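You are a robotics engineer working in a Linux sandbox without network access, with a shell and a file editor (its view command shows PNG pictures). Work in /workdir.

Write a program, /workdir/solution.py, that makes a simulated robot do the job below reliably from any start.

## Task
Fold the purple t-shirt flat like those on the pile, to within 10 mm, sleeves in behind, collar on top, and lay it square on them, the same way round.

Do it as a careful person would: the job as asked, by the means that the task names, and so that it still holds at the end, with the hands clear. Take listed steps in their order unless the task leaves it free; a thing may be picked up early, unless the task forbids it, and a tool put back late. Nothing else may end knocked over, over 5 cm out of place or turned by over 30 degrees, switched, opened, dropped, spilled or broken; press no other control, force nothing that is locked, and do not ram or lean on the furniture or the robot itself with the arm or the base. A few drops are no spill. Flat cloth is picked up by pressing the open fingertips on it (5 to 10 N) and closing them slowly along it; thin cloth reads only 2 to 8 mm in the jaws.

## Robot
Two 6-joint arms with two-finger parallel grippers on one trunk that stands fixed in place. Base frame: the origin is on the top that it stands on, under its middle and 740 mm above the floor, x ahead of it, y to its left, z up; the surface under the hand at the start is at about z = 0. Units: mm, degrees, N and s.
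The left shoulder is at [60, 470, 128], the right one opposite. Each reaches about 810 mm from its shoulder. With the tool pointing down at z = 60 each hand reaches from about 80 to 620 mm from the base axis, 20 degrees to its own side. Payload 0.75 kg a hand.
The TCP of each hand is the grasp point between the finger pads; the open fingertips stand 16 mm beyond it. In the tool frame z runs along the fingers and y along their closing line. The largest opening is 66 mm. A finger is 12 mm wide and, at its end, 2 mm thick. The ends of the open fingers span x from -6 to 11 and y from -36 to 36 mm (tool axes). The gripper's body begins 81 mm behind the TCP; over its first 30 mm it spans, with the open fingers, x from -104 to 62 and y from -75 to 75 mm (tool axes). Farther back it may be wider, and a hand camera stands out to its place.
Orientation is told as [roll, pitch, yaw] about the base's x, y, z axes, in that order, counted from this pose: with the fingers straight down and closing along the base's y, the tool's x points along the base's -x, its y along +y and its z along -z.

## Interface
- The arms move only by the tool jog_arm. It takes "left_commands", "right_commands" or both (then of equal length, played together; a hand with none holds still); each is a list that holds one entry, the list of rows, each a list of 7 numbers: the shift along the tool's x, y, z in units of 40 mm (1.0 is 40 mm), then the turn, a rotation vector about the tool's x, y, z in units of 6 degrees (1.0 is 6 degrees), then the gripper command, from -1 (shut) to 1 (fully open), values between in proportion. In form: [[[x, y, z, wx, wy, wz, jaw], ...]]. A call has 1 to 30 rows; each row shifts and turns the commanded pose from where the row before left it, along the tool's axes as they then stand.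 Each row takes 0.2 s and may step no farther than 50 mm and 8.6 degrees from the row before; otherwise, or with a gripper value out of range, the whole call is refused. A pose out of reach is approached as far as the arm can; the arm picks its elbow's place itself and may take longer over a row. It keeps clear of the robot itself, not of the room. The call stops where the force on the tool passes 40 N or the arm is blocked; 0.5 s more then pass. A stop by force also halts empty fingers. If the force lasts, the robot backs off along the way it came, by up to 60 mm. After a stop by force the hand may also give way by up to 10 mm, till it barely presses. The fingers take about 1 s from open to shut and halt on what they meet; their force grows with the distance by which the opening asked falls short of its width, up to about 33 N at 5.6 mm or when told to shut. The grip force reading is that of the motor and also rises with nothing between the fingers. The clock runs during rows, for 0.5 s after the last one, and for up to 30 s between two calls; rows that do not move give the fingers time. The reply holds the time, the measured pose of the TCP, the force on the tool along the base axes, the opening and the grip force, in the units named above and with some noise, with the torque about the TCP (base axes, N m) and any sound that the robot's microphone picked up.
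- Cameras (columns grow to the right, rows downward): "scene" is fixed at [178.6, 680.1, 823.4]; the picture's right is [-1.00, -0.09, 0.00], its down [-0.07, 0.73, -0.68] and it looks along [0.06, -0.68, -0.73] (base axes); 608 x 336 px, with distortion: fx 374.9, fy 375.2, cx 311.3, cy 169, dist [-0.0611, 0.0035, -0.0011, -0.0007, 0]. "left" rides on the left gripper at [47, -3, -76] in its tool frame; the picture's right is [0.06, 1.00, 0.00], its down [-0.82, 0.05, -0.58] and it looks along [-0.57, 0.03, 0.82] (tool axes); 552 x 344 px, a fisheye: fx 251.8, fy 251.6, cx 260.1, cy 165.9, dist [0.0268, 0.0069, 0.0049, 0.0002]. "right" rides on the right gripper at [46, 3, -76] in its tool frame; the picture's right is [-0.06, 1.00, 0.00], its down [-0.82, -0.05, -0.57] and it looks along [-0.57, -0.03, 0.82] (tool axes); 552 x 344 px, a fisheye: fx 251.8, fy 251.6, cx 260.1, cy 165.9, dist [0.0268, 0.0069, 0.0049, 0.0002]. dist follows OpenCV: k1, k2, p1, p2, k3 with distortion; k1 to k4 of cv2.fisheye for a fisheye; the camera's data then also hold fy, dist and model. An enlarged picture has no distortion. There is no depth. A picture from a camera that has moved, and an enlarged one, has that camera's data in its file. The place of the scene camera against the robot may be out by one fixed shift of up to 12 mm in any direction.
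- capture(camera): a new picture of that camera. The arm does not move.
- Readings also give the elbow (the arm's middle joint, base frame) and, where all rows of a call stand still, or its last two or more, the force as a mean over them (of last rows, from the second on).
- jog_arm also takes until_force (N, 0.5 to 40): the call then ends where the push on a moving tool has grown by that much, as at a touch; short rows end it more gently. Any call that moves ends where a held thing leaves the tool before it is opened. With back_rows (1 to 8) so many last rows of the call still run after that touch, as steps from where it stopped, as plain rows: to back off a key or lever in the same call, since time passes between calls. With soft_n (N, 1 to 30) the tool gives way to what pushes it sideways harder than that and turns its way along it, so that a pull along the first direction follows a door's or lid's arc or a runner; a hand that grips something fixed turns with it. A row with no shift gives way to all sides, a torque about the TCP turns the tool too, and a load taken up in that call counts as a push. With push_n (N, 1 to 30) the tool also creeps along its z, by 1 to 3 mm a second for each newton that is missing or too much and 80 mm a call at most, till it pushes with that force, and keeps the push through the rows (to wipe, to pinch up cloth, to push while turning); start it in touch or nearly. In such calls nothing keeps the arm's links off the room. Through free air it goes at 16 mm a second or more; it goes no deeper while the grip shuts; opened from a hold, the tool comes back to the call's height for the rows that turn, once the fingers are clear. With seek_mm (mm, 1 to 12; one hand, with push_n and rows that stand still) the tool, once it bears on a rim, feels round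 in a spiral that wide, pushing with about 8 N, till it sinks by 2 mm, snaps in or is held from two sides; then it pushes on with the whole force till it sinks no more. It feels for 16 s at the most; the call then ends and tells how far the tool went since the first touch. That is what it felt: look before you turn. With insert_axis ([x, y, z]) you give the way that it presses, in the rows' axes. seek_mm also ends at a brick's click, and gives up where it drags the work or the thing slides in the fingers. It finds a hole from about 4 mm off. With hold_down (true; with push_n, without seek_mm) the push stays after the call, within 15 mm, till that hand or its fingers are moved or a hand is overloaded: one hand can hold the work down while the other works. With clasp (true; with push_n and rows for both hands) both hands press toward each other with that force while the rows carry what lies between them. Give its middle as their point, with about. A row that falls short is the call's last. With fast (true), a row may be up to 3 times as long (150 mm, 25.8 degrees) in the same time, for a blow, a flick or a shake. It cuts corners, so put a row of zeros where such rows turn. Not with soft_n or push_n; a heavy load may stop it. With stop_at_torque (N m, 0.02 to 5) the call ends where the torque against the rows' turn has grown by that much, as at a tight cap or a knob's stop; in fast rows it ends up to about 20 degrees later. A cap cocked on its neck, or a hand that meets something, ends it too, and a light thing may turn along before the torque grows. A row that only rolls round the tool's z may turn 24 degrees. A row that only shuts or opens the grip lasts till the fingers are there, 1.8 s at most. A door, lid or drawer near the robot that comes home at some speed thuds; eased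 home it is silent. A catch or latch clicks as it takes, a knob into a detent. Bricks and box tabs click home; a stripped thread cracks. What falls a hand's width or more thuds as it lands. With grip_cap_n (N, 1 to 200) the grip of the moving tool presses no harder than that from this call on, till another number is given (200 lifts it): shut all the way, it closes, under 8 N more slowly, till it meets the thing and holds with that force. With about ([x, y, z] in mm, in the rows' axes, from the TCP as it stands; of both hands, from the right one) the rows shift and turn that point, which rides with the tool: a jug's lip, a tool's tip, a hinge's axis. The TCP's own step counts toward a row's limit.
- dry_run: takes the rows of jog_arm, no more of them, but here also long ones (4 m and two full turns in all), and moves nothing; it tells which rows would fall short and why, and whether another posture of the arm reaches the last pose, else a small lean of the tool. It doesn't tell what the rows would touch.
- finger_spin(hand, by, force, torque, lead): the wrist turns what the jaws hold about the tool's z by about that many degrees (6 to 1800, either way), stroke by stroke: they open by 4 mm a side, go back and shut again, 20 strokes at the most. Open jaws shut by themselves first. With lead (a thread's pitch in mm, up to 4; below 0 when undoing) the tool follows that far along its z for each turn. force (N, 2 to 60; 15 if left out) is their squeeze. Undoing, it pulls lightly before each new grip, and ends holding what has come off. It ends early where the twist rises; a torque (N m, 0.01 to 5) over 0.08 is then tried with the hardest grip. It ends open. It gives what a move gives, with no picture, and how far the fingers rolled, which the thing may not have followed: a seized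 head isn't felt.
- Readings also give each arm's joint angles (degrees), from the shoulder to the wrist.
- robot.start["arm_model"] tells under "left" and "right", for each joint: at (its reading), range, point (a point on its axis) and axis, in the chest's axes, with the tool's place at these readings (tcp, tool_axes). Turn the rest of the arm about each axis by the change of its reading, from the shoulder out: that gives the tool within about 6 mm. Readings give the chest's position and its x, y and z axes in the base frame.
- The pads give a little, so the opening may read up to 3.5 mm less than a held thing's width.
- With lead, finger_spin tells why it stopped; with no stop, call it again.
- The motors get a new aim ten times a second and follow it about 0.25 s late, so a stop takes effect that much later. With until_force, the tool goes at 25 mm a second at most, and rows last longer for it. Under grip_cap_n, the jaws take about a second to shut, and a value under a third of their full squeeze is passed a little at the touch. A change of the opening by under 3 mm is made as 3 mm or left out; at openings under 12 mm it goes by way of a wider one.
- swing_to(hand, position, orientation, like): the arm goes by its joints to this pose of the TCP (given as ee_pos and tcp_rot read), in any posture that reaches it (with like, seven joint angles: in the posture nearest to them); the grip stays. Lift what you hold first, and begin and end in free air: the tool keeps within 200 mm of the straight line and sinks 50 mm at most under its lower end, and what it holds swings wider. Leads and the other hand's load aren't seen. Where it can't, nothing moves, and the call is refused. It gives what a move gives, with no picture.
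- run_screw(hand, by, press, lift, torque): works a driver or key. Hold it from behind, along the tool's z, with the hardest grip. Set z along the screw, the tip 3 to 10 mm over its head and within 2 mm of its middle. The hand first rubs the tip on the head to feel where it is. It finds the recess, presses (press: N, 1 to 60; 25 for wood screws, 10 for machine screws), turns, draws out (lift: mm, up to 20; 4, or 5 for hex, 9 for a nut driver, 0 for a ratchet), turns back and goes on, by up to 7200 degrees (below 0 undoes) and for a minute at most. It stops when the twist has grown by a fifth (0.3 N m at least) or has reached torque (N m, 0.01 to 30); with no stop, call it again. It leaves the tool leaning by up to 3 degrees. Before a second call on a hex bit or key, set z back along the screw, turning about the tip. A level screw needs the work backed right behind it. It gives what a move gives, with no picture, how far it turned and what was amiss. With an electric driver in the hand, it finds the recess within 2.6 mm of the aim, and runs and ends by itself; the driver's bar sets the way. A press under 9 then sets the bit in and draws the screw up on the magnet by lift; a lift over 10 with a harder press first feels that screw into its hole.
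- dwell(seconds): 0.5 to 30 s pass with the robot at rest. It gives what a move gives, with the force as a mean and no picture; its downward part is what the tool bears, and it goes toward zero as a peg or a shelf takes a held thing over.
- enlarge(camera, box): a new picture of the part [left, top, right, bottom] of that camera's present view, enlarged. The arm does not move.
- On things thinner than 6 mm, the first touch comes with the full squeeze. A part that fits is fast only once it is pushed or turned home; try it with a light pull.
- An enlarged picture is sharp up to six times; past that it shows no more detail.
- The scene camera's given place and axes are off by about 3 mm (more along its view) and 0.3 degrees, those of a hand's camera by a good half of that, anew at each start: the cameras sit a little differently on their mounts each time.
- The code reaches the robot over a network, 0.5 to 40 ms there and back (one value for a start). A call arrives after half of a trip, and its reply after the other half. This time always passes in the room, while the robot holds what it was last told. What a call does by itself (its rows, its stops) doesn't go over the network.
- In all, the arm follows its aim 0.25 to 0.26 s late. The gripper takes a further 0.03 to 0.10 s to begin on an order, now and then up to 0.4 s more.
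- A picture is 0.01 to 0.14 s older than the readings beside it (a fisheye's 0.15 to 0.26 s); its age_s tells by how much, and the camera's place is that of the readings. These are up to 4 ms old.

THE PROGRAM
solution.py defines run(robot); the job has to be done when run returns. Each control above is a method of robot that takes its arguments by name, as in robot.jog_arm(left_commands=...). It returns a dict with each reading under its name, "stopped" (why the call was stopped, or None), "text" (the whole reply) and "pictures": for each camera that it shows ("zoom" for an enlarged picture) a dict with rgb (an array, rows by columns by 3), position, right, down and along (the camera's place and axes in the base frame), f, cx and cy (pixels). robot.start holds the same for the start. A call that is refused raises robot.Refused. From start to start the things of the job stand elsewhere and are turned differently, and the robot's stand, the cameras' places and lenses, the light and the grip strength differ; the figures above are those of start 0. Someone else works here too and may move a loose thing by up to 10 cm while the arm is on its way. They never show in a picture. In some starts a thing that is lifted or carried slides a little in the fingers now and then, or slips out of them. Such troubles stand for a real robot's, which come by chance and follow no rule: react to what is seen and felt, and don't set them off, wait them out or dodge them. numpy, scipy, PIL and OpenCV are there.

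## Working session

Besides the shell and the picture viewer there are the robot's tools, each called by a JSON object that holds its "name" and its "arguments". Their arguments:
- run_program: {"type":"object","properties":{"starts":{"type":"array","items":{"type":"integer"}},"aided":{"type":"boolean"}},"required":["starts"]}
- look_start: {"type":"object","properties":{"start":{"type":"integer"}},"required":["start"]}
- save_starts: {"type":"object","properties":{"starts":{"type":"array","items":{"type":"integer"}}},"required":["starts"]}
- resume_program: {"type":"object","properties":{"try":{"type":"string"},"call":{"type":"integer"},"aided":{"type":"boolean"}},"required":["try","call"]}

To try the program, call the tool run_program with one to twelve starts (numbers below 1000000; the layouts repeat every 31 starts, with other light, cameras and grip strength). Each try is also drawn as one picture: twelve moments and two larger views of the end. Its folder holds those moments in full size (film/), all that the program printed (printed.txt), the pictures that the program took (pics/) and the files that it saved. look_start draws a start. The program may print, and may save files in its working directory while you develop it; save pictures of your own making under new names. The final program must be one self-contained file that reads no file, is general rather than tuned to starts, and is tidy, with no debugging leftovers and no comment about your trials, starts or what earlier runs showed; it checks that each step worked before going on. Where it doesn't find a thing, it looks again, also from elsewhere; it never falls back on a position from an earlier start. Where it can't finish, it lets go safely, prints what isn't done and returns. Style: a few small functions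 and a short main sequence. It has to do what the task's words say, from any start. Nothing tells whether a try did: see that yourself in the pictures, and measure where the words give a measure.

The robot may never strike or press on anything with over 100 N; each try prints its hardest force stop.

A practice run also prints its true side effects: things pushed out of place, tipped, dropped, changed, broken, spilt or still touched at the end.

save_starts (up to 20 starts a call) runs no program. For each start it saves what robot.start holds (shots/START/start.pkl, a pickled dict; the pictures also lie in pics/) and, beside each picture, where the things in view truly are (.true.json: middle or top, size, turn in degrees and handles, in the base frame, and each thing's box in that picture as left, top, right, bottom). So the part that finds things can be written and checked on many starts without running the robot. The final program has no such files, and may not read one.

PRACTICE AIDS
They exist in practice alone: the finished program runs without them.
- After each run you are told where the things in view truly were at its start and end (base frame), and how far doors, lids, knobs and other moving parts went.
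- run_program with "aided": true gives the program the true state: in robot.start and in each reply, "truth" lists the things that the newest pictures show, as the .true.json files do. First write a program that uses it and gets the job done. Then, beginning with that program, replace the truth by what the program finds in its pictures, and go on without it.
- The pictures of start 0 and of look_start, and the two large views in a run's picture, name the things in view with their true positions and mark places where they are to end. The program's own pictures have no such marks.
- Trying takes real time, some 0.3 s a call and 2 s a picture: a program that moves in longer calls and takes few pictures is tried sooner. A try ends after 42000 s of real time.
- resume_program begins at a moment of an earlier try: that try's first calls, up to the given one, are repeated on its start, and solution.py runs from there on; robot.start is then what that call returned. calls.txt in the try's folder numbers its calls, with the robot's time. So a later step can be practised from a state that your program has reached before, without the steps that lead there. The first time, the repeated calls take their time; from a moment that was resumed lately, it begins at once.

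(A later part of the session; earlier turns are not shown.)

```bash
cd /workdir; cat > /tmp/sheet.py <<'E'
import pickle,json,numpy as np,cv2,sys
ims=[]
for s in range(31):
    d=pickle.load(open(f'shots/{s}/start.pkl','rb'))
    t=json.load(open(f'shots/{s}/pics/000_scene.true.json'))
    p=d['pictures']['scene']
    im=p['rgb'][:,:,::-1].copy()
    cv2.putText(im,str(s),(5,25),0,0.9,(0,255,255),2)
    ims.append(cv2.resize(im,(608,336)))
    print(s,p['rgb'].shape,p['position'],p['along'],p['f'],d['left_ee_pos'],d['right_ee_pos'])
    for th in t['things']:
        if 'choir' in th['name']: print('    ',{k:v for k,v in th.items() if k!='box'})
    for th in t['things']:
        if 'choir' not in th['name']: print('    ',th['name'],th['centre'],th['size'],th['yaw'])
for k in range(0,31,9):
    sub=ims[k:k+9]
    while len(sub)<9: sub.append(np.zeros_like(ims[0]))
    cv2.imwrite(f'/tmp/sheet{k//9}.png',np.vstack([np.hstack(sub[i:i+3]) for i in (0,3,6)]))
E
python /tmp/sheet.py; pip list 2>/dev/null; which gcc g++ cc clang
```

```text
0 (336, 608, 3) [178.6 680.1 823.4] [ 0.0647 -0.6796 -0.7308] 374.9 [391.1, 434.1, 233.1] [394.4, -469.0, 201.8]
     {'name': 'purple choir t-shirt', 'centre': [145.0, 159.0, 30.0], 'corners': [[143.0, 288.0, 18.0], [36.0, 163.0, 2.0], [106.0, 68.0, 35.0], [238.0, 123.0, 49.0]], 'top_z': 78.0, 'own_corners': [[108.0, 162.0, 2.0], [103.0, 220.0, 2.0], [94.0, 180.0, 23.0], [178.0, 168.0, 1.0]], 'lies_open': 0.21, 'neck': [162.0, 229.0, 3.0]}
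     music book [557.0, -403.0, 24.0] [228.0, 302.0, 16.0] -1.0
     music book [558.0, -403.0, 8.0] [228.0, 302.0, 16.0] -1.0
     stock box [630.0, 500.0, 28.0] [130.0, 85.0, 55.0] -95.0
     folded purple t-shirt [180.0, -184.0, 52.0] [189.0, 229.0, 21.0] -77.0
     folded purple t-shirt [180.0, -181.0, 31.0] [189.0, 229.0, 21.0] -76.0
     folded purple t-shirt [187.0, -183.0, 10.0] [189.0, 229.0, 21.0] -78.0
     pencil [645.0, 680.0, 3.0] [170.0, 8.0, 7.0] -60.0
1 (336, 608, 3) [-337.6  842.2  844.4] [ 0.4883 -0.6676 -0.5621] 430.6 [303.3, 330.8, 340.1] [394.9, -469.5, 201.8]
     {'name': 'purple choir t-shirt', 'centre': [141.0, 184.0, 30.0], 'corners': [[167.0, 310.0, 18.0], [36.0, 211.0, 2.0], [83.0, 103.0, 35.0], [224.0, 128.0, 50.0]], 'top_z': 78.0, 'own_corners': [[106.0, 194.0, 2.0], [114.0, 253.0, 2.0], [96.0, 215.0, 23.0], [175.0, 185.0, 1.0]], 'lies_open': 0.21, 'neck': [173.0, 249.0, 3.0]}
     music book [557.0, -403.0, 24.0] [228.0, 302.0, 16.0] -1.0
     music book [558.0, -403.0, 8.0] [228.0, 302.0, 16.0] -1.0
     folded purple t-shirt [259.0, -279.0, 52.0] [189.0, 229.0, 21.0] -94.0
     folded purple t-shirt [258.0, -281.0, 31.0] [189.0, 229.0, 21.0] -92.0
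     folded purple t-shirt [263.0, -289.0, 10.0] [189.0, 229.0, 21.0] -95.0
2 (336, 608, 3) [-197.3  363.   962.9] [ 0.5348 -0.2827 -0.7963] 430.6 [295.9, 431.7, 351.0] [394.5, -469.6, 201.8]
     {'name': 'purple choir t-shirt', 'centre': [169.0, 123.0, 30.0], 'corners': [[81.0, 188.0, 2.0], [85.0, 70.0, 35.0], [225.0, 41.0, 50.0], [240.0, 230.0, 18.0]], 'top_z': 78.0, 'own_corners': [[140.0, 146.0, 2.0], [169.0, 197.0, 2.0], [138.0, 169.0, 23.0], [201.0, 112.0, 1.0]], 'lies_open': 0.21, 'neck': [222.0, 172.0, 3.0]}
     music book [557.0, -403.0, 24.0] [228.0, 302.0, 16.0] -1.0
     music book [558.0, -403.0, 8.0] [228.0, 302.0, 16.0] -1.0
     folded purple t-shirt [284.0, -121.0, 52.0] [189.0, 229.0, 21.0] -89.0
     folded purple t-shirt [285.0, -119.0, 31.0] [189.0, 229.0, 21.0] -88.0
     folded purple t-shirt [289.0, -127.0, 10.0] [189.0, 229.0, 21.0] -91.0
3 (336, 608, 3) [419.8 610.4 879.5] [-0.2233 -0.6625 -0.715 ] 430.6 [348.2, 448.4, 281.3] [395.1, -469.3, 202.2]
     {'name': 'purple choir t-shirt', 'centre': [233.0, 113.0, 30.0], 'corners': [[243.0, 241.0, 18.0], [125.0, 126.0, 2.0], [186.0, 25.0, 35.0], [322.0, 68.0, 50.0]], 'top_z': 78.0, 'own_corners': [[197.0, 119.0, 2.0], [197.0, 177.0, 2.0], [184.0, 138.0, 23.0], [267.0, 118.0, 1.0]], 'lies_open': 0.21, 'neck': [256.0, 181.0, 3.0]}
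     music book [557.0, -453.0, 24.0] [228.0, 302.0, 16.0] -1.0
     music book [558.0, -453.0, 8.0] [228.0, 302.0, 16.0] -1.0
     folded purple t-shirt [240.0, -258.0, 52.0] [189.0, 229.0, 21.0] -122.0
     folded purple t-shirt [236.0, -254.0, 31.0] [189.0, 229.0, 21.0] -121.0
     folded purple t-shirt [238.0, -262.0, 10.0] [189.0, 229.0, 21.0] -124.0
     stock box [630.0, 450.0, 28.0] [130.0, 85.0, 55.0] -95.0
     pencil [645.0, 630.0, 3.0] [170.0, 8.0, 7.0] -60.0
4 (336, 608, 3) [-698.9  376.9  931.9] [ 0.7362 -0.2773 -0.6173] 430.6 [241.9, 342.3, 363.9] [394.8, -470.8, 202.2]
     {'name': 'purple choir t-shirt', 'centre': [106.0, 150.0, 30.0], 'corners': [[160.0, 267.0, 18.0], [9.0, 200.0, 2.0], [31.0, 84.0, 35.0], [174.0, 77.0, 50.0]], 'top_z': 78.0, 'own_corners': [[74.0, 168.0, 2.0], [94.0, 223.0, 2.0], [69.0, 190.0, 23.0], [139.0, 143.0, 1.0]], 'lies_open': 0.21, 'neck': [151.0, 206.0, 3.0]}
     music book [557.0, -403.0, 24.0] [228.0, 302.0, 16.0] -1.0
     music book [558.0, -403.0, 8.0] [228.0, 302.0, 16.0] -1.0
     folded purple t-shirt [303.0, -111.0, 52.0] [189.0, 229.0, 21.0] -89.0
     folded purple t-shirt [304.0, -109.0, 31.0] [189.0, 229.0, 21.0] -88.0
     folded purple t-shirt [308.0, -117.0, 10.0] [189.0, 229.0, 21.0] -90.0
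5 (336, 608, 3) [919.3 136.9 718.7] [-0.8491 -0.081  -0.522 ] 400.8 [396.3, 471.6, 279.8] [343.2, -359.9, 286.2]
     {'name': 'purple choir t-shirt', 'centre': [136.0, -62.0, 30.0], 'corners': [[93.0, -183.0, 18.0], [237.0, -102.0, 2.0], [204.0, 11.0, 35.0], [61.0, 4.0, 50.0]], 'top_z': 78.0, 'own_corners': [[169.0, -77.0, 2.0], [154.0, -133.0, 2.0], [177.0, -98.0, 23.0], [102.0, -58.0, 1.0]], 'lies_open': 0.21, 'neck': [96.0, -122.0, 3.0]}
     folded purple t-shirt [136.0, 196.0, 52.0] [189.0, 229.0, 21.0] 102.0
     folded purple t-shirt [136.0, 192.0, 31.0] [189.0, 229.0, 21.0] 104.0
6 (336, 608, 3) [-303.7  137.   911.7] [ 0.5784  0.0098 -0.8157] 430.6 [307.2, 325.5, 342.1] [394.8, -470.1, 202.5]
     {'name': 'purple choir t-shirt', 'centre': [191.0, 147.0, 30.0], 'corners': [[216.0, 273.0, 18.0], [86.0, 173.0, 2.0], [134.0, 66.0, 35.0], [275.0, 92.0, 50.0]], 'top_z': 78.0, 'own_corners': [[156.0, 157.0, 2.0], [163.0, 216.0, 2.0], [146.0, 177.0, 23.0], [225.0, 149.0, 1.0]], 'lies_open': 0.21, 'neck': [222.0, 212.0, 3.0]}
     music book [557.0, -403.0, 24.0] [228.0, 302.0, 16.0] -1.0
     music book [558.0, -403.0, 8.0] [228.0, 302.0, 16.0] -1.0
     folded purple t-shirt [226.0, -258.0, 52.0] [189.0, 229.0, 21.0] -105.0
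     folded purple t-shirt [224.0, -262.0, 31.0] [189.0, 229.0, 21.0] -104.0
     folded purple t-shirt [228.0, -267.0, 10.0] [189.0, 229.0, 21.0] -107.0
7 (336, 608, 3) [-318.4  239.7  945.3] [ 0.6019 -0.1775 -0.7786] 430.6 [283.6, 437.9, 265.7] [395.0, -470.3, 201.9]
     {'name': 'purple choir t-shirt', 'centre': [161.0, 160.0, 30.0], 'corners': [[150.0, 289.0, 18.0], [53.0, 156.0, 2.0], [129.0, 67.0, 35.0], [257.0, 131.0, 50.0]], 'top_z': 78.0, 'own_corners': [[125.0, 160.0, 2.0], [115.0, 218.0, 2.0], [109.0, 177.0, 23.0], [194.0, 172.0, 1.0]], 'lies_open': 0.21, 'neck': [173.0, 232.0, 3.0]}
     music book [557.0, -403.0, 24.0] [228.0, 302.0, 16.0] -1.0
     music book [558.0, -403.0, 8.0] [228.0, 302.0, 16.0] -1.0
     folded purple t-shirt [138.0, -198.0, 52.0] [189.0, 229.0, 21.0] -105.0
     folded purple t-shirt [136.0, -203.0, 31.0] [189.0, 229.0, 21.0] -103.0
     folded purple t-shirt [140.0, -208.0, 10.0] [189.0, 229.0, 21.0] -106.0
     stock box [630.0, 500.0, 28.0] [130.0, 85.0, 55.0] -95.0
8 (336, 608, 3) [-419.5  113.1  879.1] [ 0.6777 -0.0782 -0.7311] 430.6 [278.9, 396.3, 356.8] [394.5, -469.4, 201.9]
     {'name': 'purple choir t-shirt', 'centre': [203.0, 141.0, 30.0], 'corners': [[218.0, 269.0, 18.0], [96.0, 159.0, 2.0], [153.0, 56.0, 35.0], [291.0, 93.0, 49.0]], 'top_z': 78.0, 'own_corners': [[167.0, 148.0, 2.0], [169.0, 207.0, 2.0], [155.0, 168.0, 23.0], [237.0, 146.0, 1.0]], 'lies_open': 0.21, 'neck': [229.0, 209.0, 3.0]}
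     music book [557.0, -403.0, 24.0] [228.0, 302.0, 16.0] -1.0
     music book [558.0, -403.0, 8.0] [228.0, 302.0, 16.0] -1.0
     folded purple t-shirt [174.0, -224.0, 52.0] [189.0, 229.0, 21.0] -108.0
     folded purple t-shirt [171.0, -225.0, 31.0] [189.0, 229.0, 21.0] -107.0
     folded purple t-shirt [175.0, -231.0, 10.0] [189.0, 229.0, 21.0] -110.0
9 (336, 608, 3) [ 70.4 558.5 796.4] [ 0.1175 -0.6296 -0.768 ] 430.6 [288.6, 303.7, 324.9] [394.6, -469.6, 202.3]
     {'name': 'purple choir t-shirt', 'centre': [184.0, 132.0, 30.0], 'corners': [[232.0, 252.0, 18.0], [85.0, 178.0, 2.0], [113.0, 63.0, 35.0], [255.0, 63.0, 50.0]], 'top_z': 78.0, 'own_corners': [[151.0, 149.0, 2.0], [169.0, 205.0, 2.0], [145.0, 171.0, 23.0], [218.0, 127.0, 1.0]], 'lies_open': 0.21, 'neck': [226.0, 190.0, 3.0]}
     music book [557.0, -453.0, 24.0] [228.0, 302.0, 16.0] -1.0
     music book [558.0, -453.0, 8.0] [228.0, 302.0, 16.0] -1.0
     folded purple t-shirt [185.0, -191.0, 52.0] [189.0, 229.0, 21.0] -74.0
     folded purple t-shirt [184.0, -191.0, 31.0] [189.0, 229.0, 21.0] -73.0
     folded purple t-shirt [192.0, -192.0, 10.0] [189.0, 229.0, 21.0] -75.0
10 (336, 608, 3) [-549.9   41.3  702.2] [ 0.8295 -0.0557 -0.5558] 430.6 [280.6, 362.2, 275.4] [395.1, -470.0, 202.0]
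     {'name': 'purple choir t-shirt', 'centre': [200.0, 218.0, 30.0], 'corners': [[234.0, 342.0, 18.0], [96.0, 253.0, 2.0], [136.0, 142.0, 35.0], [278.0, 157.0, 50.0]], 'top_z': 78.0, 'own_corners': [[165.0, 231.0, 2.0], [177.0, 289.0, 2.0], [157.0, 252.0, 23.0], [234.0, 217.0, 1.0]], 'lies_open': 0.21, 'neck': [235.0, 281.0, 3.0]}
     music book [557.0, -403.0, 24.0] [228.0, 302.0, 16.0] -1.0
     music book [558.0, -403.0, 8.0] [228.0, 302.0, 16.0] -1.0
     folded purple t-shirt [231.0, -272.0, 52.0] [189.0, 229.0, 21.0] -115.0
     folded purple t-shirt [228.0, -268.0, 31.0] [189.0, 229.0, 21.0] -114.0
     folded purple t-shirt [231.0, -275.0, 10.0] [189.0, 229.0, 21.0] -117.0
11 (336, 608, 3) [-582.8 -220.5  749.9] [ 0.8012  0.1766 -0.5718] 430.6 [315.2, 469.4, 280.3] [394.4, -469.8, 201.9]
     {'name': 'purple choir t-shirt', 'centre': [75.0, 132.0, 30.0], 'corners': [[-11.0, 199.0, 2.0], [-10.0, 81.0, 35.0], [128.0, 48.0, 50.0], [150.0, 237.0, 18.0]], 'top_z': 78.0, 'own_corners': [[47.0, 156.0, 2.0], [77.0, 206.0, 2.0], [46.0, 178.0, 23.0], [107.0, 119.0, 1.0]], 'lies_open': 0.2, 'neck': [130.0, 179.0, 3.0]}
     music book [457.0, -453.0, 24.0] [228.0, 302.0, 16.0] -1.0
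     music book [458.0, -453.0, 8.0] [228.0, 302.0, 16.0] -1.0
     stock box [530.0, 450.0, 28.0] [130.0, 85.0, 55.0] -95.0
     pencil [545.0, 630.0, 3.0] [170.0, 8.0, 7.0] -60.0
12 (336, 608, 3) [-371.   227.6  813.3] [ 0.6613 -0.2168 -0.7181] 430.6 [310.7, 330.0, 265.2] [395.0, -469.5, 202.2]
     {'name': 'purple choir t-shirt', 'centre': [107.0, 166.0, 30.0], 'corners': [[24.0, 236.0, 2.0], [20.0, 118.0, 35.0], [158.0, 80.0, 50.0], [185.0, 269.0, 18.0]], 'top_z': 78.0, 'own_corners': [[80.0, 190.0, 2.0], [111.0, 240.0, 2.0], [79.0, 213.0, 23.0], [139.0, 153.0, 1.0]], 'lies_open': 0.21, 'neck': [163.0, 211.0, 3.0]}
     music book [557.0, -403.0, 24.0] [228.0, 302.0, 16.0] -1.0
     music book [558.0, -403.0, 8.0] [228.0, 302.0, 16.0] -1.0
     folded purple t-shirt [257.0, -259.0, 52.0] [189.0, 229.0, 21.0] -67.0
     folded purple t-shirt [256.0, -263.0, 31.0] [189.0, 229.0, 21.0] -66.0
     folded purple t-shirt [264.0, -264.0, 10.0] [189.0, 229.0, 21.0] -69.0
     stock box [630.0, 500.0, 28.0] [130.0, 85.0, 55.0] -95.0
13 (336, 608, 3) [  67.5 -674.5  873.5] [ 0.1746  0.6458 -0.7432] 371.6 [295.1, 380.0, 280.6] [394.8, -470.9, 202.2]
     {'name': 'purple choir t-shirt', 'centre': [205.0, 57.0, 30.0], 'corners': [[182.0, 184.0, 18.0], [97.0, 43.0, 2.0], [182.0, -39.0, 35.0], [303.0, 37.0, 49.0]], 'top_z': 78.0, 'own_corners': [[168.0, 54.0, 2.0], [154.0, 110.0, 2.0], [152.0, 69.0, 23.0], [236.0, 71.0, 1.0]], 'lies_open': 0.21, 'neck': [210.0, 129.0, 3.0]}
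     music book [557.0, -503.0, 24.0] [228.0, 302.0, 16.0] -1.0
     music book [558.0, -503.0, 8.0] [228.0, 302.0, 16.0] -1.0
     folded purple t-shirt [266.0, -226.0, 52.0] [189.0, 229.0, 21.0] -114.0
     folded purple t-shirt [263.0, -223.0, 31.0] [189.0, 229.0, 21.0] -113.0
     folded purple t-shirt [266.0, -229.0, 10.0] [189.0, 229.0, 21.0] -115.0
     stock box [630.0, 400.0, 28.0] [130.0, 85.0, 55.0] -95.0
14 (336, 608, 3) [-580.9  114.3 1214.8] [ 0.603  -0.0871 -0.793 ] 430.6 [323.6, 363.1, 320.7] [395.0, -470.4, 202.4]
     {'name': 'purple choir t-shirt', 'centre': [158.0, 104.0, 30.0], 'corners': [[211.0, 221.0, 18.0], [61.0, 153.0, 2.0], [84.0, 38.0, 35.0], [227.0, 31.0, 50.0]], 'top_z': 78.0, 'own_corners': [[126.0, 122.0, 2.0], [146.0, 177.0, 2.0], [120.0, 144.0, 23.0], [191.0, 98.0, 1.0]], 'lies_open': 0.21, 'neck': [203.0, 160.0, 3.0]}
     music book [507.0, -453.0, 24.0] [228.0, 302.0, 16.0] -1.0
     music book [508.0, -453.0, 8.0] [228.0, 302.0, 16.0] -1.0
     folded purple t-shirt [127.0, -220.0, 52.0] [189.0, 229.0, 21.0] -65.0
     stock box [580.0, 450.0, 28.0] [130.0, 85.0, 55.0] -95.0
     folded purple t-shirt [126.0, -226.0, 31.0] [189.0, 229.0, 21.0] -64.0
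     folded purple t-shirt [134.0, -227.0, 10.0] [189.0, 229.0, 21.0] -67.0
15 (336, 608, 3) [-66.2 654.6 779.4] [ 0.3249 -0.6554 -0.6818] 430.6 [336.3, 421.0, 260.9] [286.6, -6.2, 230.3]
     {'name': 'purple choir t-shirt', 'centre': [181.0, 104.0, 30.0], 'corners': [[193.0, 233.0, 18.0], [73.0, 120.0, 2.0], [131.0, 18.0, 35.0], [269.0, 58.0, 50.0]], 'top_z': 78.0, 'own_corners': [[144.0, 111.0, 2.0], [146.0, 170.0, 2.0], [132.0, 130.0, 23.0], [214.0, 109.0, 1.0]], 'lies_open': 0.21, 'neck': [205.0, 172.0, 3.0]}
     folded purple t-shirt [185.0, -245.0, 52.0] [189.0, 229.0, 21.0] -95.0
     folded purple t-shirt [183.0, -248.0, 31.0] [189.0, 229.0, 21.0] -94.0
     folded purple t-shirt [189.0, -257.0, 10.0] [189.0, 229.0, 21.0] -97.0
     stock box [630.0, 400.0, 28.0] [130.0, 85.0, 55.0] -95.0
     pencil [645.0, 580.0, 3.0] [170.0, 8.0, 7.0] -60.0
16 (336, 608, 3) [-364.1  142.7  898.4] [ 0.6403 -0.1184 -0.759 ] 430.6 [247.4, 374.1, 337.1] [394.7, -470.1, 202.0]
     {'name': 'purple choir t-shirt', 'centre': [195.0, 156.0, 30.0], 'corners': [[177.0, 283.0, 18.0], [87.0, 145.0, 2.0], [168.0, 60.0, 35.0], [292.0, 131.0, 50.0]], 'top_z': 78.0, 'own_corners': [[159.0, 153.0, 2.0], [146.0, 211.0, 2.0], [142.0, 169.0, 23.0], [227.0, 168.0, 1.0]], 'lies_open': 0.21, 'neck': [203.0, 227.0, 3.0]}
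     music book [557.0, -403.0, 24.0] [228.0, 302.0, 16.0] -1.0
     music book [558.0, -403.0, 8.0] [228.0, 302.0, 16.0] -1.0
     folded purple t-shirt [189.0, -184.0, 52.0] [189.0, 229.0, 21.0] -71.0
     folded purple t-shirt [188.0, -186.0, 31.0] [189.0, 229.0, 21.0] -70.0
     folded purple t-shirt [196.0, -187.0, 10.0] [189.0, 229.0, 21.0] -73.0
17 (336, 608, 3) [-203.1  413.   862.5] [ 0.5389 -0.3689 -0.7573] 430.6 [251.9, 370.7, 335.0] [394.7, -470.8, 202.3]
     {'name': 'purple choir t-shirt', 'centre': [106.0, 176.0, 30.0], 'corners': [[167.0, 290.0, 18.0], [13.0, 232.0, 2.0], [28.0, 115.0, 35.0], [170.0, 100.0, 50.0]], 'top_z': 78.0, 'own_corners': [[75.0, 196.0, 2.0], [99.0, 250.0, 2.0], [72.0, 219.0, 23.0], [139.0, 168.0, 1.0]], 'lies_open': 0.2, 'neck': [155.0, 230.0, 3.0]}
     music book [557.0, -353.0, 24.0] [228.0, 302.0, 16.0] -1.0
     music book [558.0, -353.0, 8.0] [228.0, 302.0, 16.0] -1.0
18 (336, 608, 3) [-515.3  228.9  693.7] [ 0.7874 -0.2149 -0.5778] 430.6 [263.6, 325.8, 347.5] [394.9, -469.3, 202.5]
     {'name': 'purple choir t-shirt', 'centre': [136.0, 150.0, 30.0], 'corners': [[119.0, 278.0, 18.0], [28.0, 141.0, 2.0], [109.0, 55.0, 35.0], [233.0, 126.0, 49.0]], 'top_z': 78.0, 'own_corners': [[100.0, 148.0, 2.0], [87.0, 206.0, 2.0], [83.0, 164.0, 23.0], [168.0, 163.0, 1.0]], 'lies_open': 0.21, 'neck': [144.0, 222.0, 3.0]}
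     music book [507.0, -453.0, 24.0] [228.0, 302.0, 16.0] -1.0
     music book [508.0, -453.0, 8.0] [228.0, 302.0, 16.0] -1.0
     folded purple t-shirt [130.0, -231.0, 52.0] [189.0, 229.0, 21.0] -123.0
     folded purple t-shirt [126.0, -226.0, 31.0] [189.0, 229.0, 21.0] -122.0
     folded purple t-shirt [128.0, -235.0, 10.0] [189.0, 229.0, 21.0] -125.0
19 (336, 608, 3) [-333.1  348.6  802.6] [ 0.6548 -0.3093 -0.6897] 430.6 [284.9, 349.4, 355.2] [394.7, -470.2, 201.8]
     {'name': 'purple choir t-shirt', 'centre': [139.0, 151.0, 30.0], 'corners': [[157.0, 278.0, 18.0], [32.0, 171.0, 2.0], [86.0, 66.0, 35.0], [225.0, 101.0, 49.0]], 'top_z': 78.0, 'own_corners': [[103.0, 159.0, 2.0], [106.0, 218.0, 2.0], [92.0, 179.0, 23.0], [173.0, 154.0, 1.0]], 'lies_open': 0.21, 'neck': [166.0, 218.0, 3.0]}
     music book [557.0, -403.0, 24.0] [228.0, 302.0, 16.0] -1.0
     music book [558.0, -403.0, 8.0] [228.0, 302.0, 16.0] -1.0
     folded purple t-shirt [271.0, -158.0, 52.0] [189.0, 229.0, 21.0] -88.0
     folded purple t-shirt [272.0, -156.0, 31.0] [189.0, 229.0, 21.0] -87.0
     folded purple t-shirt [278.0, -164.0, 10.0] [189.0, 229.0, 21.0] -90.0
20 (336, 608, 3) [-390.6  425.8  723.2] [ 0.7146 -0.3621 -0.5985] 430.6 [288.8, 385.4, 311.2] [394.9, -469.9, 202.5]
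     {'name': 'purple choir t-shirt', 'centre': [210.0, 163.0, 30.0], 'corners': [[224.0, 291.0, 18.0], [103.0, 180.0, 2.0], [161.0, 77.0, 35.0], [298.0, 116.0, 49.0]], 'top_z': 78.0, 'own_corners': [[174.0, 170.0, 2.0], [176.0, 229.0, 2.0], [162.0, 190.0, 23.0], [244.0, 168.0, 1.0]], 'lies_open': 0.21, 'neck': [235.0, 231.0, 3.0]}
     music book [557.0, -353.0, 24.0] [228.0, 302.0, 16.0] -1.0
     music book [558.0, -353.0, 8.0] [228.0, 302.0, 16.0] -1.0
     folded purple t-shirt [186.0, -159.0, 52.0] [189.0, 229.0, 21.0] -82.0
     folded purple t-shirt [186.0, -154.0, 31.0] [189.0, 229.0, 21.0] -81.0
     folded purple t-shirt [193.0, -159.0, 10.0] [189.0, 229.0, 21.0] -83.0
21 (336, 608, 3) [-520.8   97.8  768.7] [ 0.7804 -0.105  -0.6164] 430.6 [308.2, 326.2, 356.7] [395.1, -469.8, 202.2]
     {'name': 'purple choir t-shirt', 'centre': [146.0, 87.0, 30.0], 'corners': [[123.0, 214.0, 18.0], [38.0, 73.0, 2.0], [122.0, -9.0, 35.0], [243.0, 66.0, 50.0]], 'top_z': 78.0, 'own_corners': [[109.0, 84.0, 2.0], [95.0, 141.0, 2.0], [92.0, 99.0, 23.0], [177.0, 101.0, 1.0]], 'lies_open': 0.21, 'neck': [151.0, 159.0, 3.0]}
     music book [507.0, -453.0, 24.0] [228.0, 302.0, 16.0] -1.0
     music book [508.0, -453.0, 8.0] [228.0, 302.0, 16.0] -1.0
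     folded purple t-shirt [75.0, -206.0, 52.0] [189.0, 229.0, 21.0] -86.0
     stock box [580.0, 450.0, 28.0] [130.0, 85.0, 55.0] -95.0
22 (336, 608, 3) [248.1 687.7 870.8] [-0.0759 -0.631  -0.772 ] 331.1 [395.8, 469.0, 257.0] [319.2, -422.2, 263.8]
     {'name': 'purple choir t-shirt', 'centre': [130.0, -124.0, 30.0], 'corners': [[114.0, -252.0, 18.0], [237.0, -143.0, 2.0], [181.0, -39.0, 35.0], [43.0, -75.0, 50.0]], 'top_z': 78.0, 'own_corners': [[166.0, -132.0, 2.0], [163.0, -190.0, 2.0], [178.0, -151.0, 23.0], [96.0, -128.0, 1.0]], 'lies_open': 0.21, 'neck': [104.0, -191.0, 3.0]}
23 (336, 608, 3) [-383.2  612.1  674.5] [ 0.6982 -0.4891 -0.5228] 430.6 [312.0, 485.6, 285.9] [394.6, -469.2, 202.0]
     {'name': 'purple choir t-shirt', 'centre': [129.0, 115.0, 30.0], 'corners': [[147.0, 242.0, 18.0], [22.0, 135.0, 2.0], [76.0, 30.0, 35.0], [215.0, 65.0, 50.0]], 'top_z': 78.0, 'own_corners': [[93.0, 123.0, 2.0], [96.0, 181.0, 2.0], [82.0, 143.0, 23.0], [163.0, 118.0, 1.0]], 'lies_open': 0.21, 'neck': [156.0, 182.0, 3.0]}
     music book [557.0, -403.0, 24.0] [228.0, 302.0, 16.0] -1.0
     music book [558.0, -403.0, 8.0] [228.0, 302.0, 16.0] -1.0
     folded purple t-shirt [234.0, -123.0, 52.0] [189.0, 229.0, 21.0] -94.0
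     stock box [630.0, 500.0, 28.0] [130.0, 85.0, 55.0] -95.0
     folded purple t-shirt [233.0, -125.0, 31.0] [189.0, 229.0, 21.0] -93.0
     folded purple t-shirt [239.0, -133.0, 10.0] [189.0, 229.0, 21.0] -96.0
24 (336, 608, 3) [-373.6  442.2  705.9] [ 0.6979 -0.3887 -0.6015] 430.6 [330.9, 368.3, 254.3] [394.5, -470.3, 202.0]
     {'name': 'purple choir t-shirt', 'centre': [117.0, 142.0, 30.0], 'corners': [[145.0, 267.0, 18.0], [12.0, 171.0, 2.0], [57.0, 62.0, 35.0], [198.0, 84.0, 50.0]], 'top_z': 78.0, 'own_corners': [[82.0, 153.0, 2.0], [90.0, 211.0, 2.0], [72.0, 173.0, 23.0], [151.0, 142.0, 1.0]], 'lies_open': 0.21, 'neck': [149.0, 206.0, 3.0]}
     music book [557.0, -403.0, 24.0] [228.0, 302.0, 16.0] -1.0
     music book [558.0, -403.0, 8.0] [228.0, 302.0, 16.0] -1.0
     folded purple t-shirt [111.0, -255.0, 52.0] [189.0, 229.0, 21.0] -93.0
     stock box [630.0, 500.0, 28.0] [130.0, 85.0, 55.0] -95.0
     folded purple t-shirt [109.0, -257.0, 31.0] [189.0, 229.0, 21.0] -91.0
     folded purple t-shirt [115.0, -264.0, 10.0] [189.0, 229.0, 21.0] -94.0
25 (336, 608, 3) [-309.8  168.6  925.9] [ 0.5824 -0.1415 -0.8005] 430.6 [285.5, 386.4, 278.5] [394.7, -469.6, 202.1]
     {'name': 'purple choir t-shirt', 'centre': [106.0, 153.0, 30.0], 'corners': [[120.0, 281.0, 18.0], [-1.0, 170.0, 2.0], [57.0, 67.0, 35.0], [194.0, 106.0, 49.0]], 'top_z': 78.0, 'own_corners': [[70.0, 160.0, 2.0], [72.0, 219.0, 2.0], [58.0, 179.0, 23.0], [140.0, 158.0, 1.0]], 'lies_open': 0.21, 'neck': [131.0, 221.0, 3.0]}
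     music book [557.0, -403.0, 24.0] [228.0, 302.0, 16.0] -1.0
     music book [558.0, -403.0, 8.0] [228.0, 302.0, 16.0] -1.0
     folded purple t-shirt [239.0, -263.0, 52.0] [189.0, 229.0, 21.0] -120.0
     folded purple t-shirt [235.0, -259.0, 31.0] [189.0, 229.0, 21.0] -118.0
     folded purple t-shirt [238.0, -267.0, 10.0] [189.0, 229.0, 21.0] -121.0
     stock box [630.0, 500.0, 28.0] [130.0, 85.0, 55.0] -95.0
26 (336, 608, 3) [-365.3  938.2  915. ] [ 0.5112 -0.66   -0.5505] 430.6 [351.0, 464.5, 263.0] [394.3, -469.5, 202.0]
     {'name': 'purple choir t-shirt', 'centre': [203.0, 141.0, 30.0], 'corners': [[207.0, 270.0, 18.0], [95.0, 150.0, 2.0], [160.0, 52.0, 35.0], [294.0, 100.0, 49.0]], 'top_z': 78.0, 'own_corners': [[166.0, 146.0, 2.0], [164.0, 204.0, 2.0], [153.0, 164.0, 23.0], [236.0, 148.0, 1.0]], 'lies_open': 0.21, 'neck': [223.0, 211.0, 3.0]}
     music book [557.0, -403.0, 24.0] [228.0, 302.0, 16.0] -1.0
     music book [558.0, -403.0, 8.0] [228.0, 302.0, 16.0] -1.0
     folded purple t-shirt [226.0, -190.0, 52.0] [189.0, 229.0, 21.0] -109.0
     stock box [630.0, 500.0, 28.0] [130.0, 85.0, 55.0] -95.0
     folded purple t-shirt [223.0, -191.0, 31.0] [189.0, 229.0, 21.0] -108.0
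     folded purple t-shirt [227.0, -197.0, 10.0] [189.0, 229.0, 21.0] -110.0
     pencil [645.0, 680.0, 3.0] [170.0, 8.0, 7.0] -60.0
27 (336, 608, 3) [-8.000e-01 -6.102e+02  9.161e+02] [ 0.2574  0.5465 -0.7969] 430.6 [325.6, 354.7, 267.7] [394.5, -470.7, 202.0]
     {'name': 'purple choir t-shirt', 'centre': [181.0, 65.0, 30.0], 'corners': [[246.0, 176.0, 18.0], [90.0, 125.0, 2.0], [101.0, 7.0, 35.0], [242.0, -14.0, 50.0]], 'top_z': 78.0, 'own_corners': [[151.0, 86.0, 2.0], [177.0, 139.0, 2.0], [148.0, 109.0, 23.0], [214.0, 56.0, 1.0]], 'lies_open': 0.21, 'neck': [232.0, 117.0, 3.0]}
     music book [557.0, -503.0, 24.0] [228.0, 302.0, 16.0] -1.0
     music book [558.0, -503.0, 8.0] [228.0, 302.0, 16.0] -1.0
     folded purple t-shirt [205.0, -221.0, 52.0] [189.0, 229.0, 21.0] -72.0
     folded purple t-shirt [204.0, -221.0, 31.0] [189.0, 229.0, 21.0] -71.0
     folded purple t-shirt [212.0, -223.0, 10.0] [189.0, 229.0, 21.0] -74.0
     stock box [630.0, 400.0, 28.0] [130.0, 85.0, 55.0] -95.0
28 (336, 608, 3) [-404.9  493.2  689.5] [ 0.6319 -0.5334 -0.5624] 430.6 [344.6, 422.8, 305.1] [394.5, -469.4, 201.8]
     {'name': 'purple choir t-shirt', 'centre': [106.0, 138.0, 30.0], 'corners': [[142.0, 262.0, 18.0], [4.0, 174.0, 2.0], [42.0, 62.0, 35.0], [185.0, 76.0, 50.0]], 'top_z': 78.0, 'own_corners': [[72.0, 151.0, 2.0], [84.0, 209.0, 2.0], [64.0, 172.0, 23.0], [140.0, 137.0, 1.0]], 'lies_open': 0.21, 'neck': [143.0, 200.0, 3.0]}
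     music book [557.0, -403.0, 24.0] [228.0, 302.0, 16.0] -1.0
     music book [558.0, -403.0, 8.0] [228.0, 302.0, 16.0] -1.0
     folded purple t-shirt [121.0, -220.0, 52.0] [189.0, 229.0, 21.0] -81.0
     stock box [630.0, 500.0, 28.0] [130.0, 85.0, 55.0] -95.0
     folded purple t-shirt [121.0, -215.0, 31.0] [189.0, 229.0, 21.0] -79.0
     folded purple t-shirt [128.0, -220.0, 10.0] [189.0, 229.0, 21.0] -82.0
29 (336, 608, 3) [-169.4  420.2  644.9] [ 0.3596 -0.7294 -0.582 ] 430.6 [287.8, 12.3, 230.6] [395.1, -468.5, 223.6]
     {'name': 'purple choir t-shirt', 'centre': [136.0, -20.0, 30.0], 'corners': [[79.0, -135.0, 18.0], [231.0, -72.0, 2.0], [212.0, 44.0, 35.0], [70.0, 55.0, 50.0]], 'top_z': 78.0, 'own_corners': [[167.0, -38.0, 2.0], [146.0, -93.0, 2.0], [172.0, -61.0, 23.0], [102.0, -12.0, 1.0]], 'lies_open': 0.21, 'neck': [89.0, -75.0, 3.0]}
     folded purple t-shirt [94.0, 261.0, 52.0] [189.0, 229.0, 21.0] 114.0
     folded purple t-shirt [95.0, 266.0, 31.0] [189.0, 229.0, 21.0] 115.0
     folded purple t-shirt [87.0, 267.0, 10.0] [189.0, 229.0, 21.0] 113.0
30 (336, 608, 3) [-528.8   -6.4  699.6] [ 0.8273 -0.0198 -0.5614] 430.6 [259.2, 329.4, 333.4] [395.0, -469.4, 202.6]
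     {'name': 'purple choir t-shirt', 'centre': [198.0, 214.0, 30.0], 'corners': [[113.0, 281.0, 2.0], [112.0, 163.0, 35.0], [251.0, 130.0, 49.0], [273.0, 319.0, 18.0]], 'top_z': 78.0, 'own_corners': [[170.0, 238.0, 2.0], [200.0, 288.0, 2.0], [169.0, 260.0, 23.0], [230.0, 201.0, 1.0]], 'lies_open': 0.21, 'neck': [253.0, 261.0, 3.0]}
     music book [557.0, -353.0, 24.0] [228.0, 302.0, 16.0] -1.0
     music book [558.0, -353.0, 8.0] [228.0, 302.0, 16.0] -1.0
     folded purple t-shirt [129.0, -209.0, 52.0] [189.0, 229.0, 21.0] -76.0
     folded purple t-shirt [129.0, -207.0, 31.0] [189.0, 229.0, 21.0] -75.0
     folded purple t-shirt [136.0, -209.0, 10.0] [189.0, 229.0, 21.0] -77.0which: no gcc in (/usr/local/sbin:/usr/local/bin:/usr/sbin:/usr/bin:/sbin:/bin)
which: no g++ in (/usr/local/sbin:/usr/local/bin:/usr/sbin:/usr/bin:/sbin:/bin)
which: no cc in (/usr/local/sbin:/usr/local/bin:/usr/sbin:/usr/bin:/sbin:/bin)
which: no clang in (/usr/local/sbin:/usr/local/bin:/usr/sbin:/usr/bin:/sbin:/bin)
```

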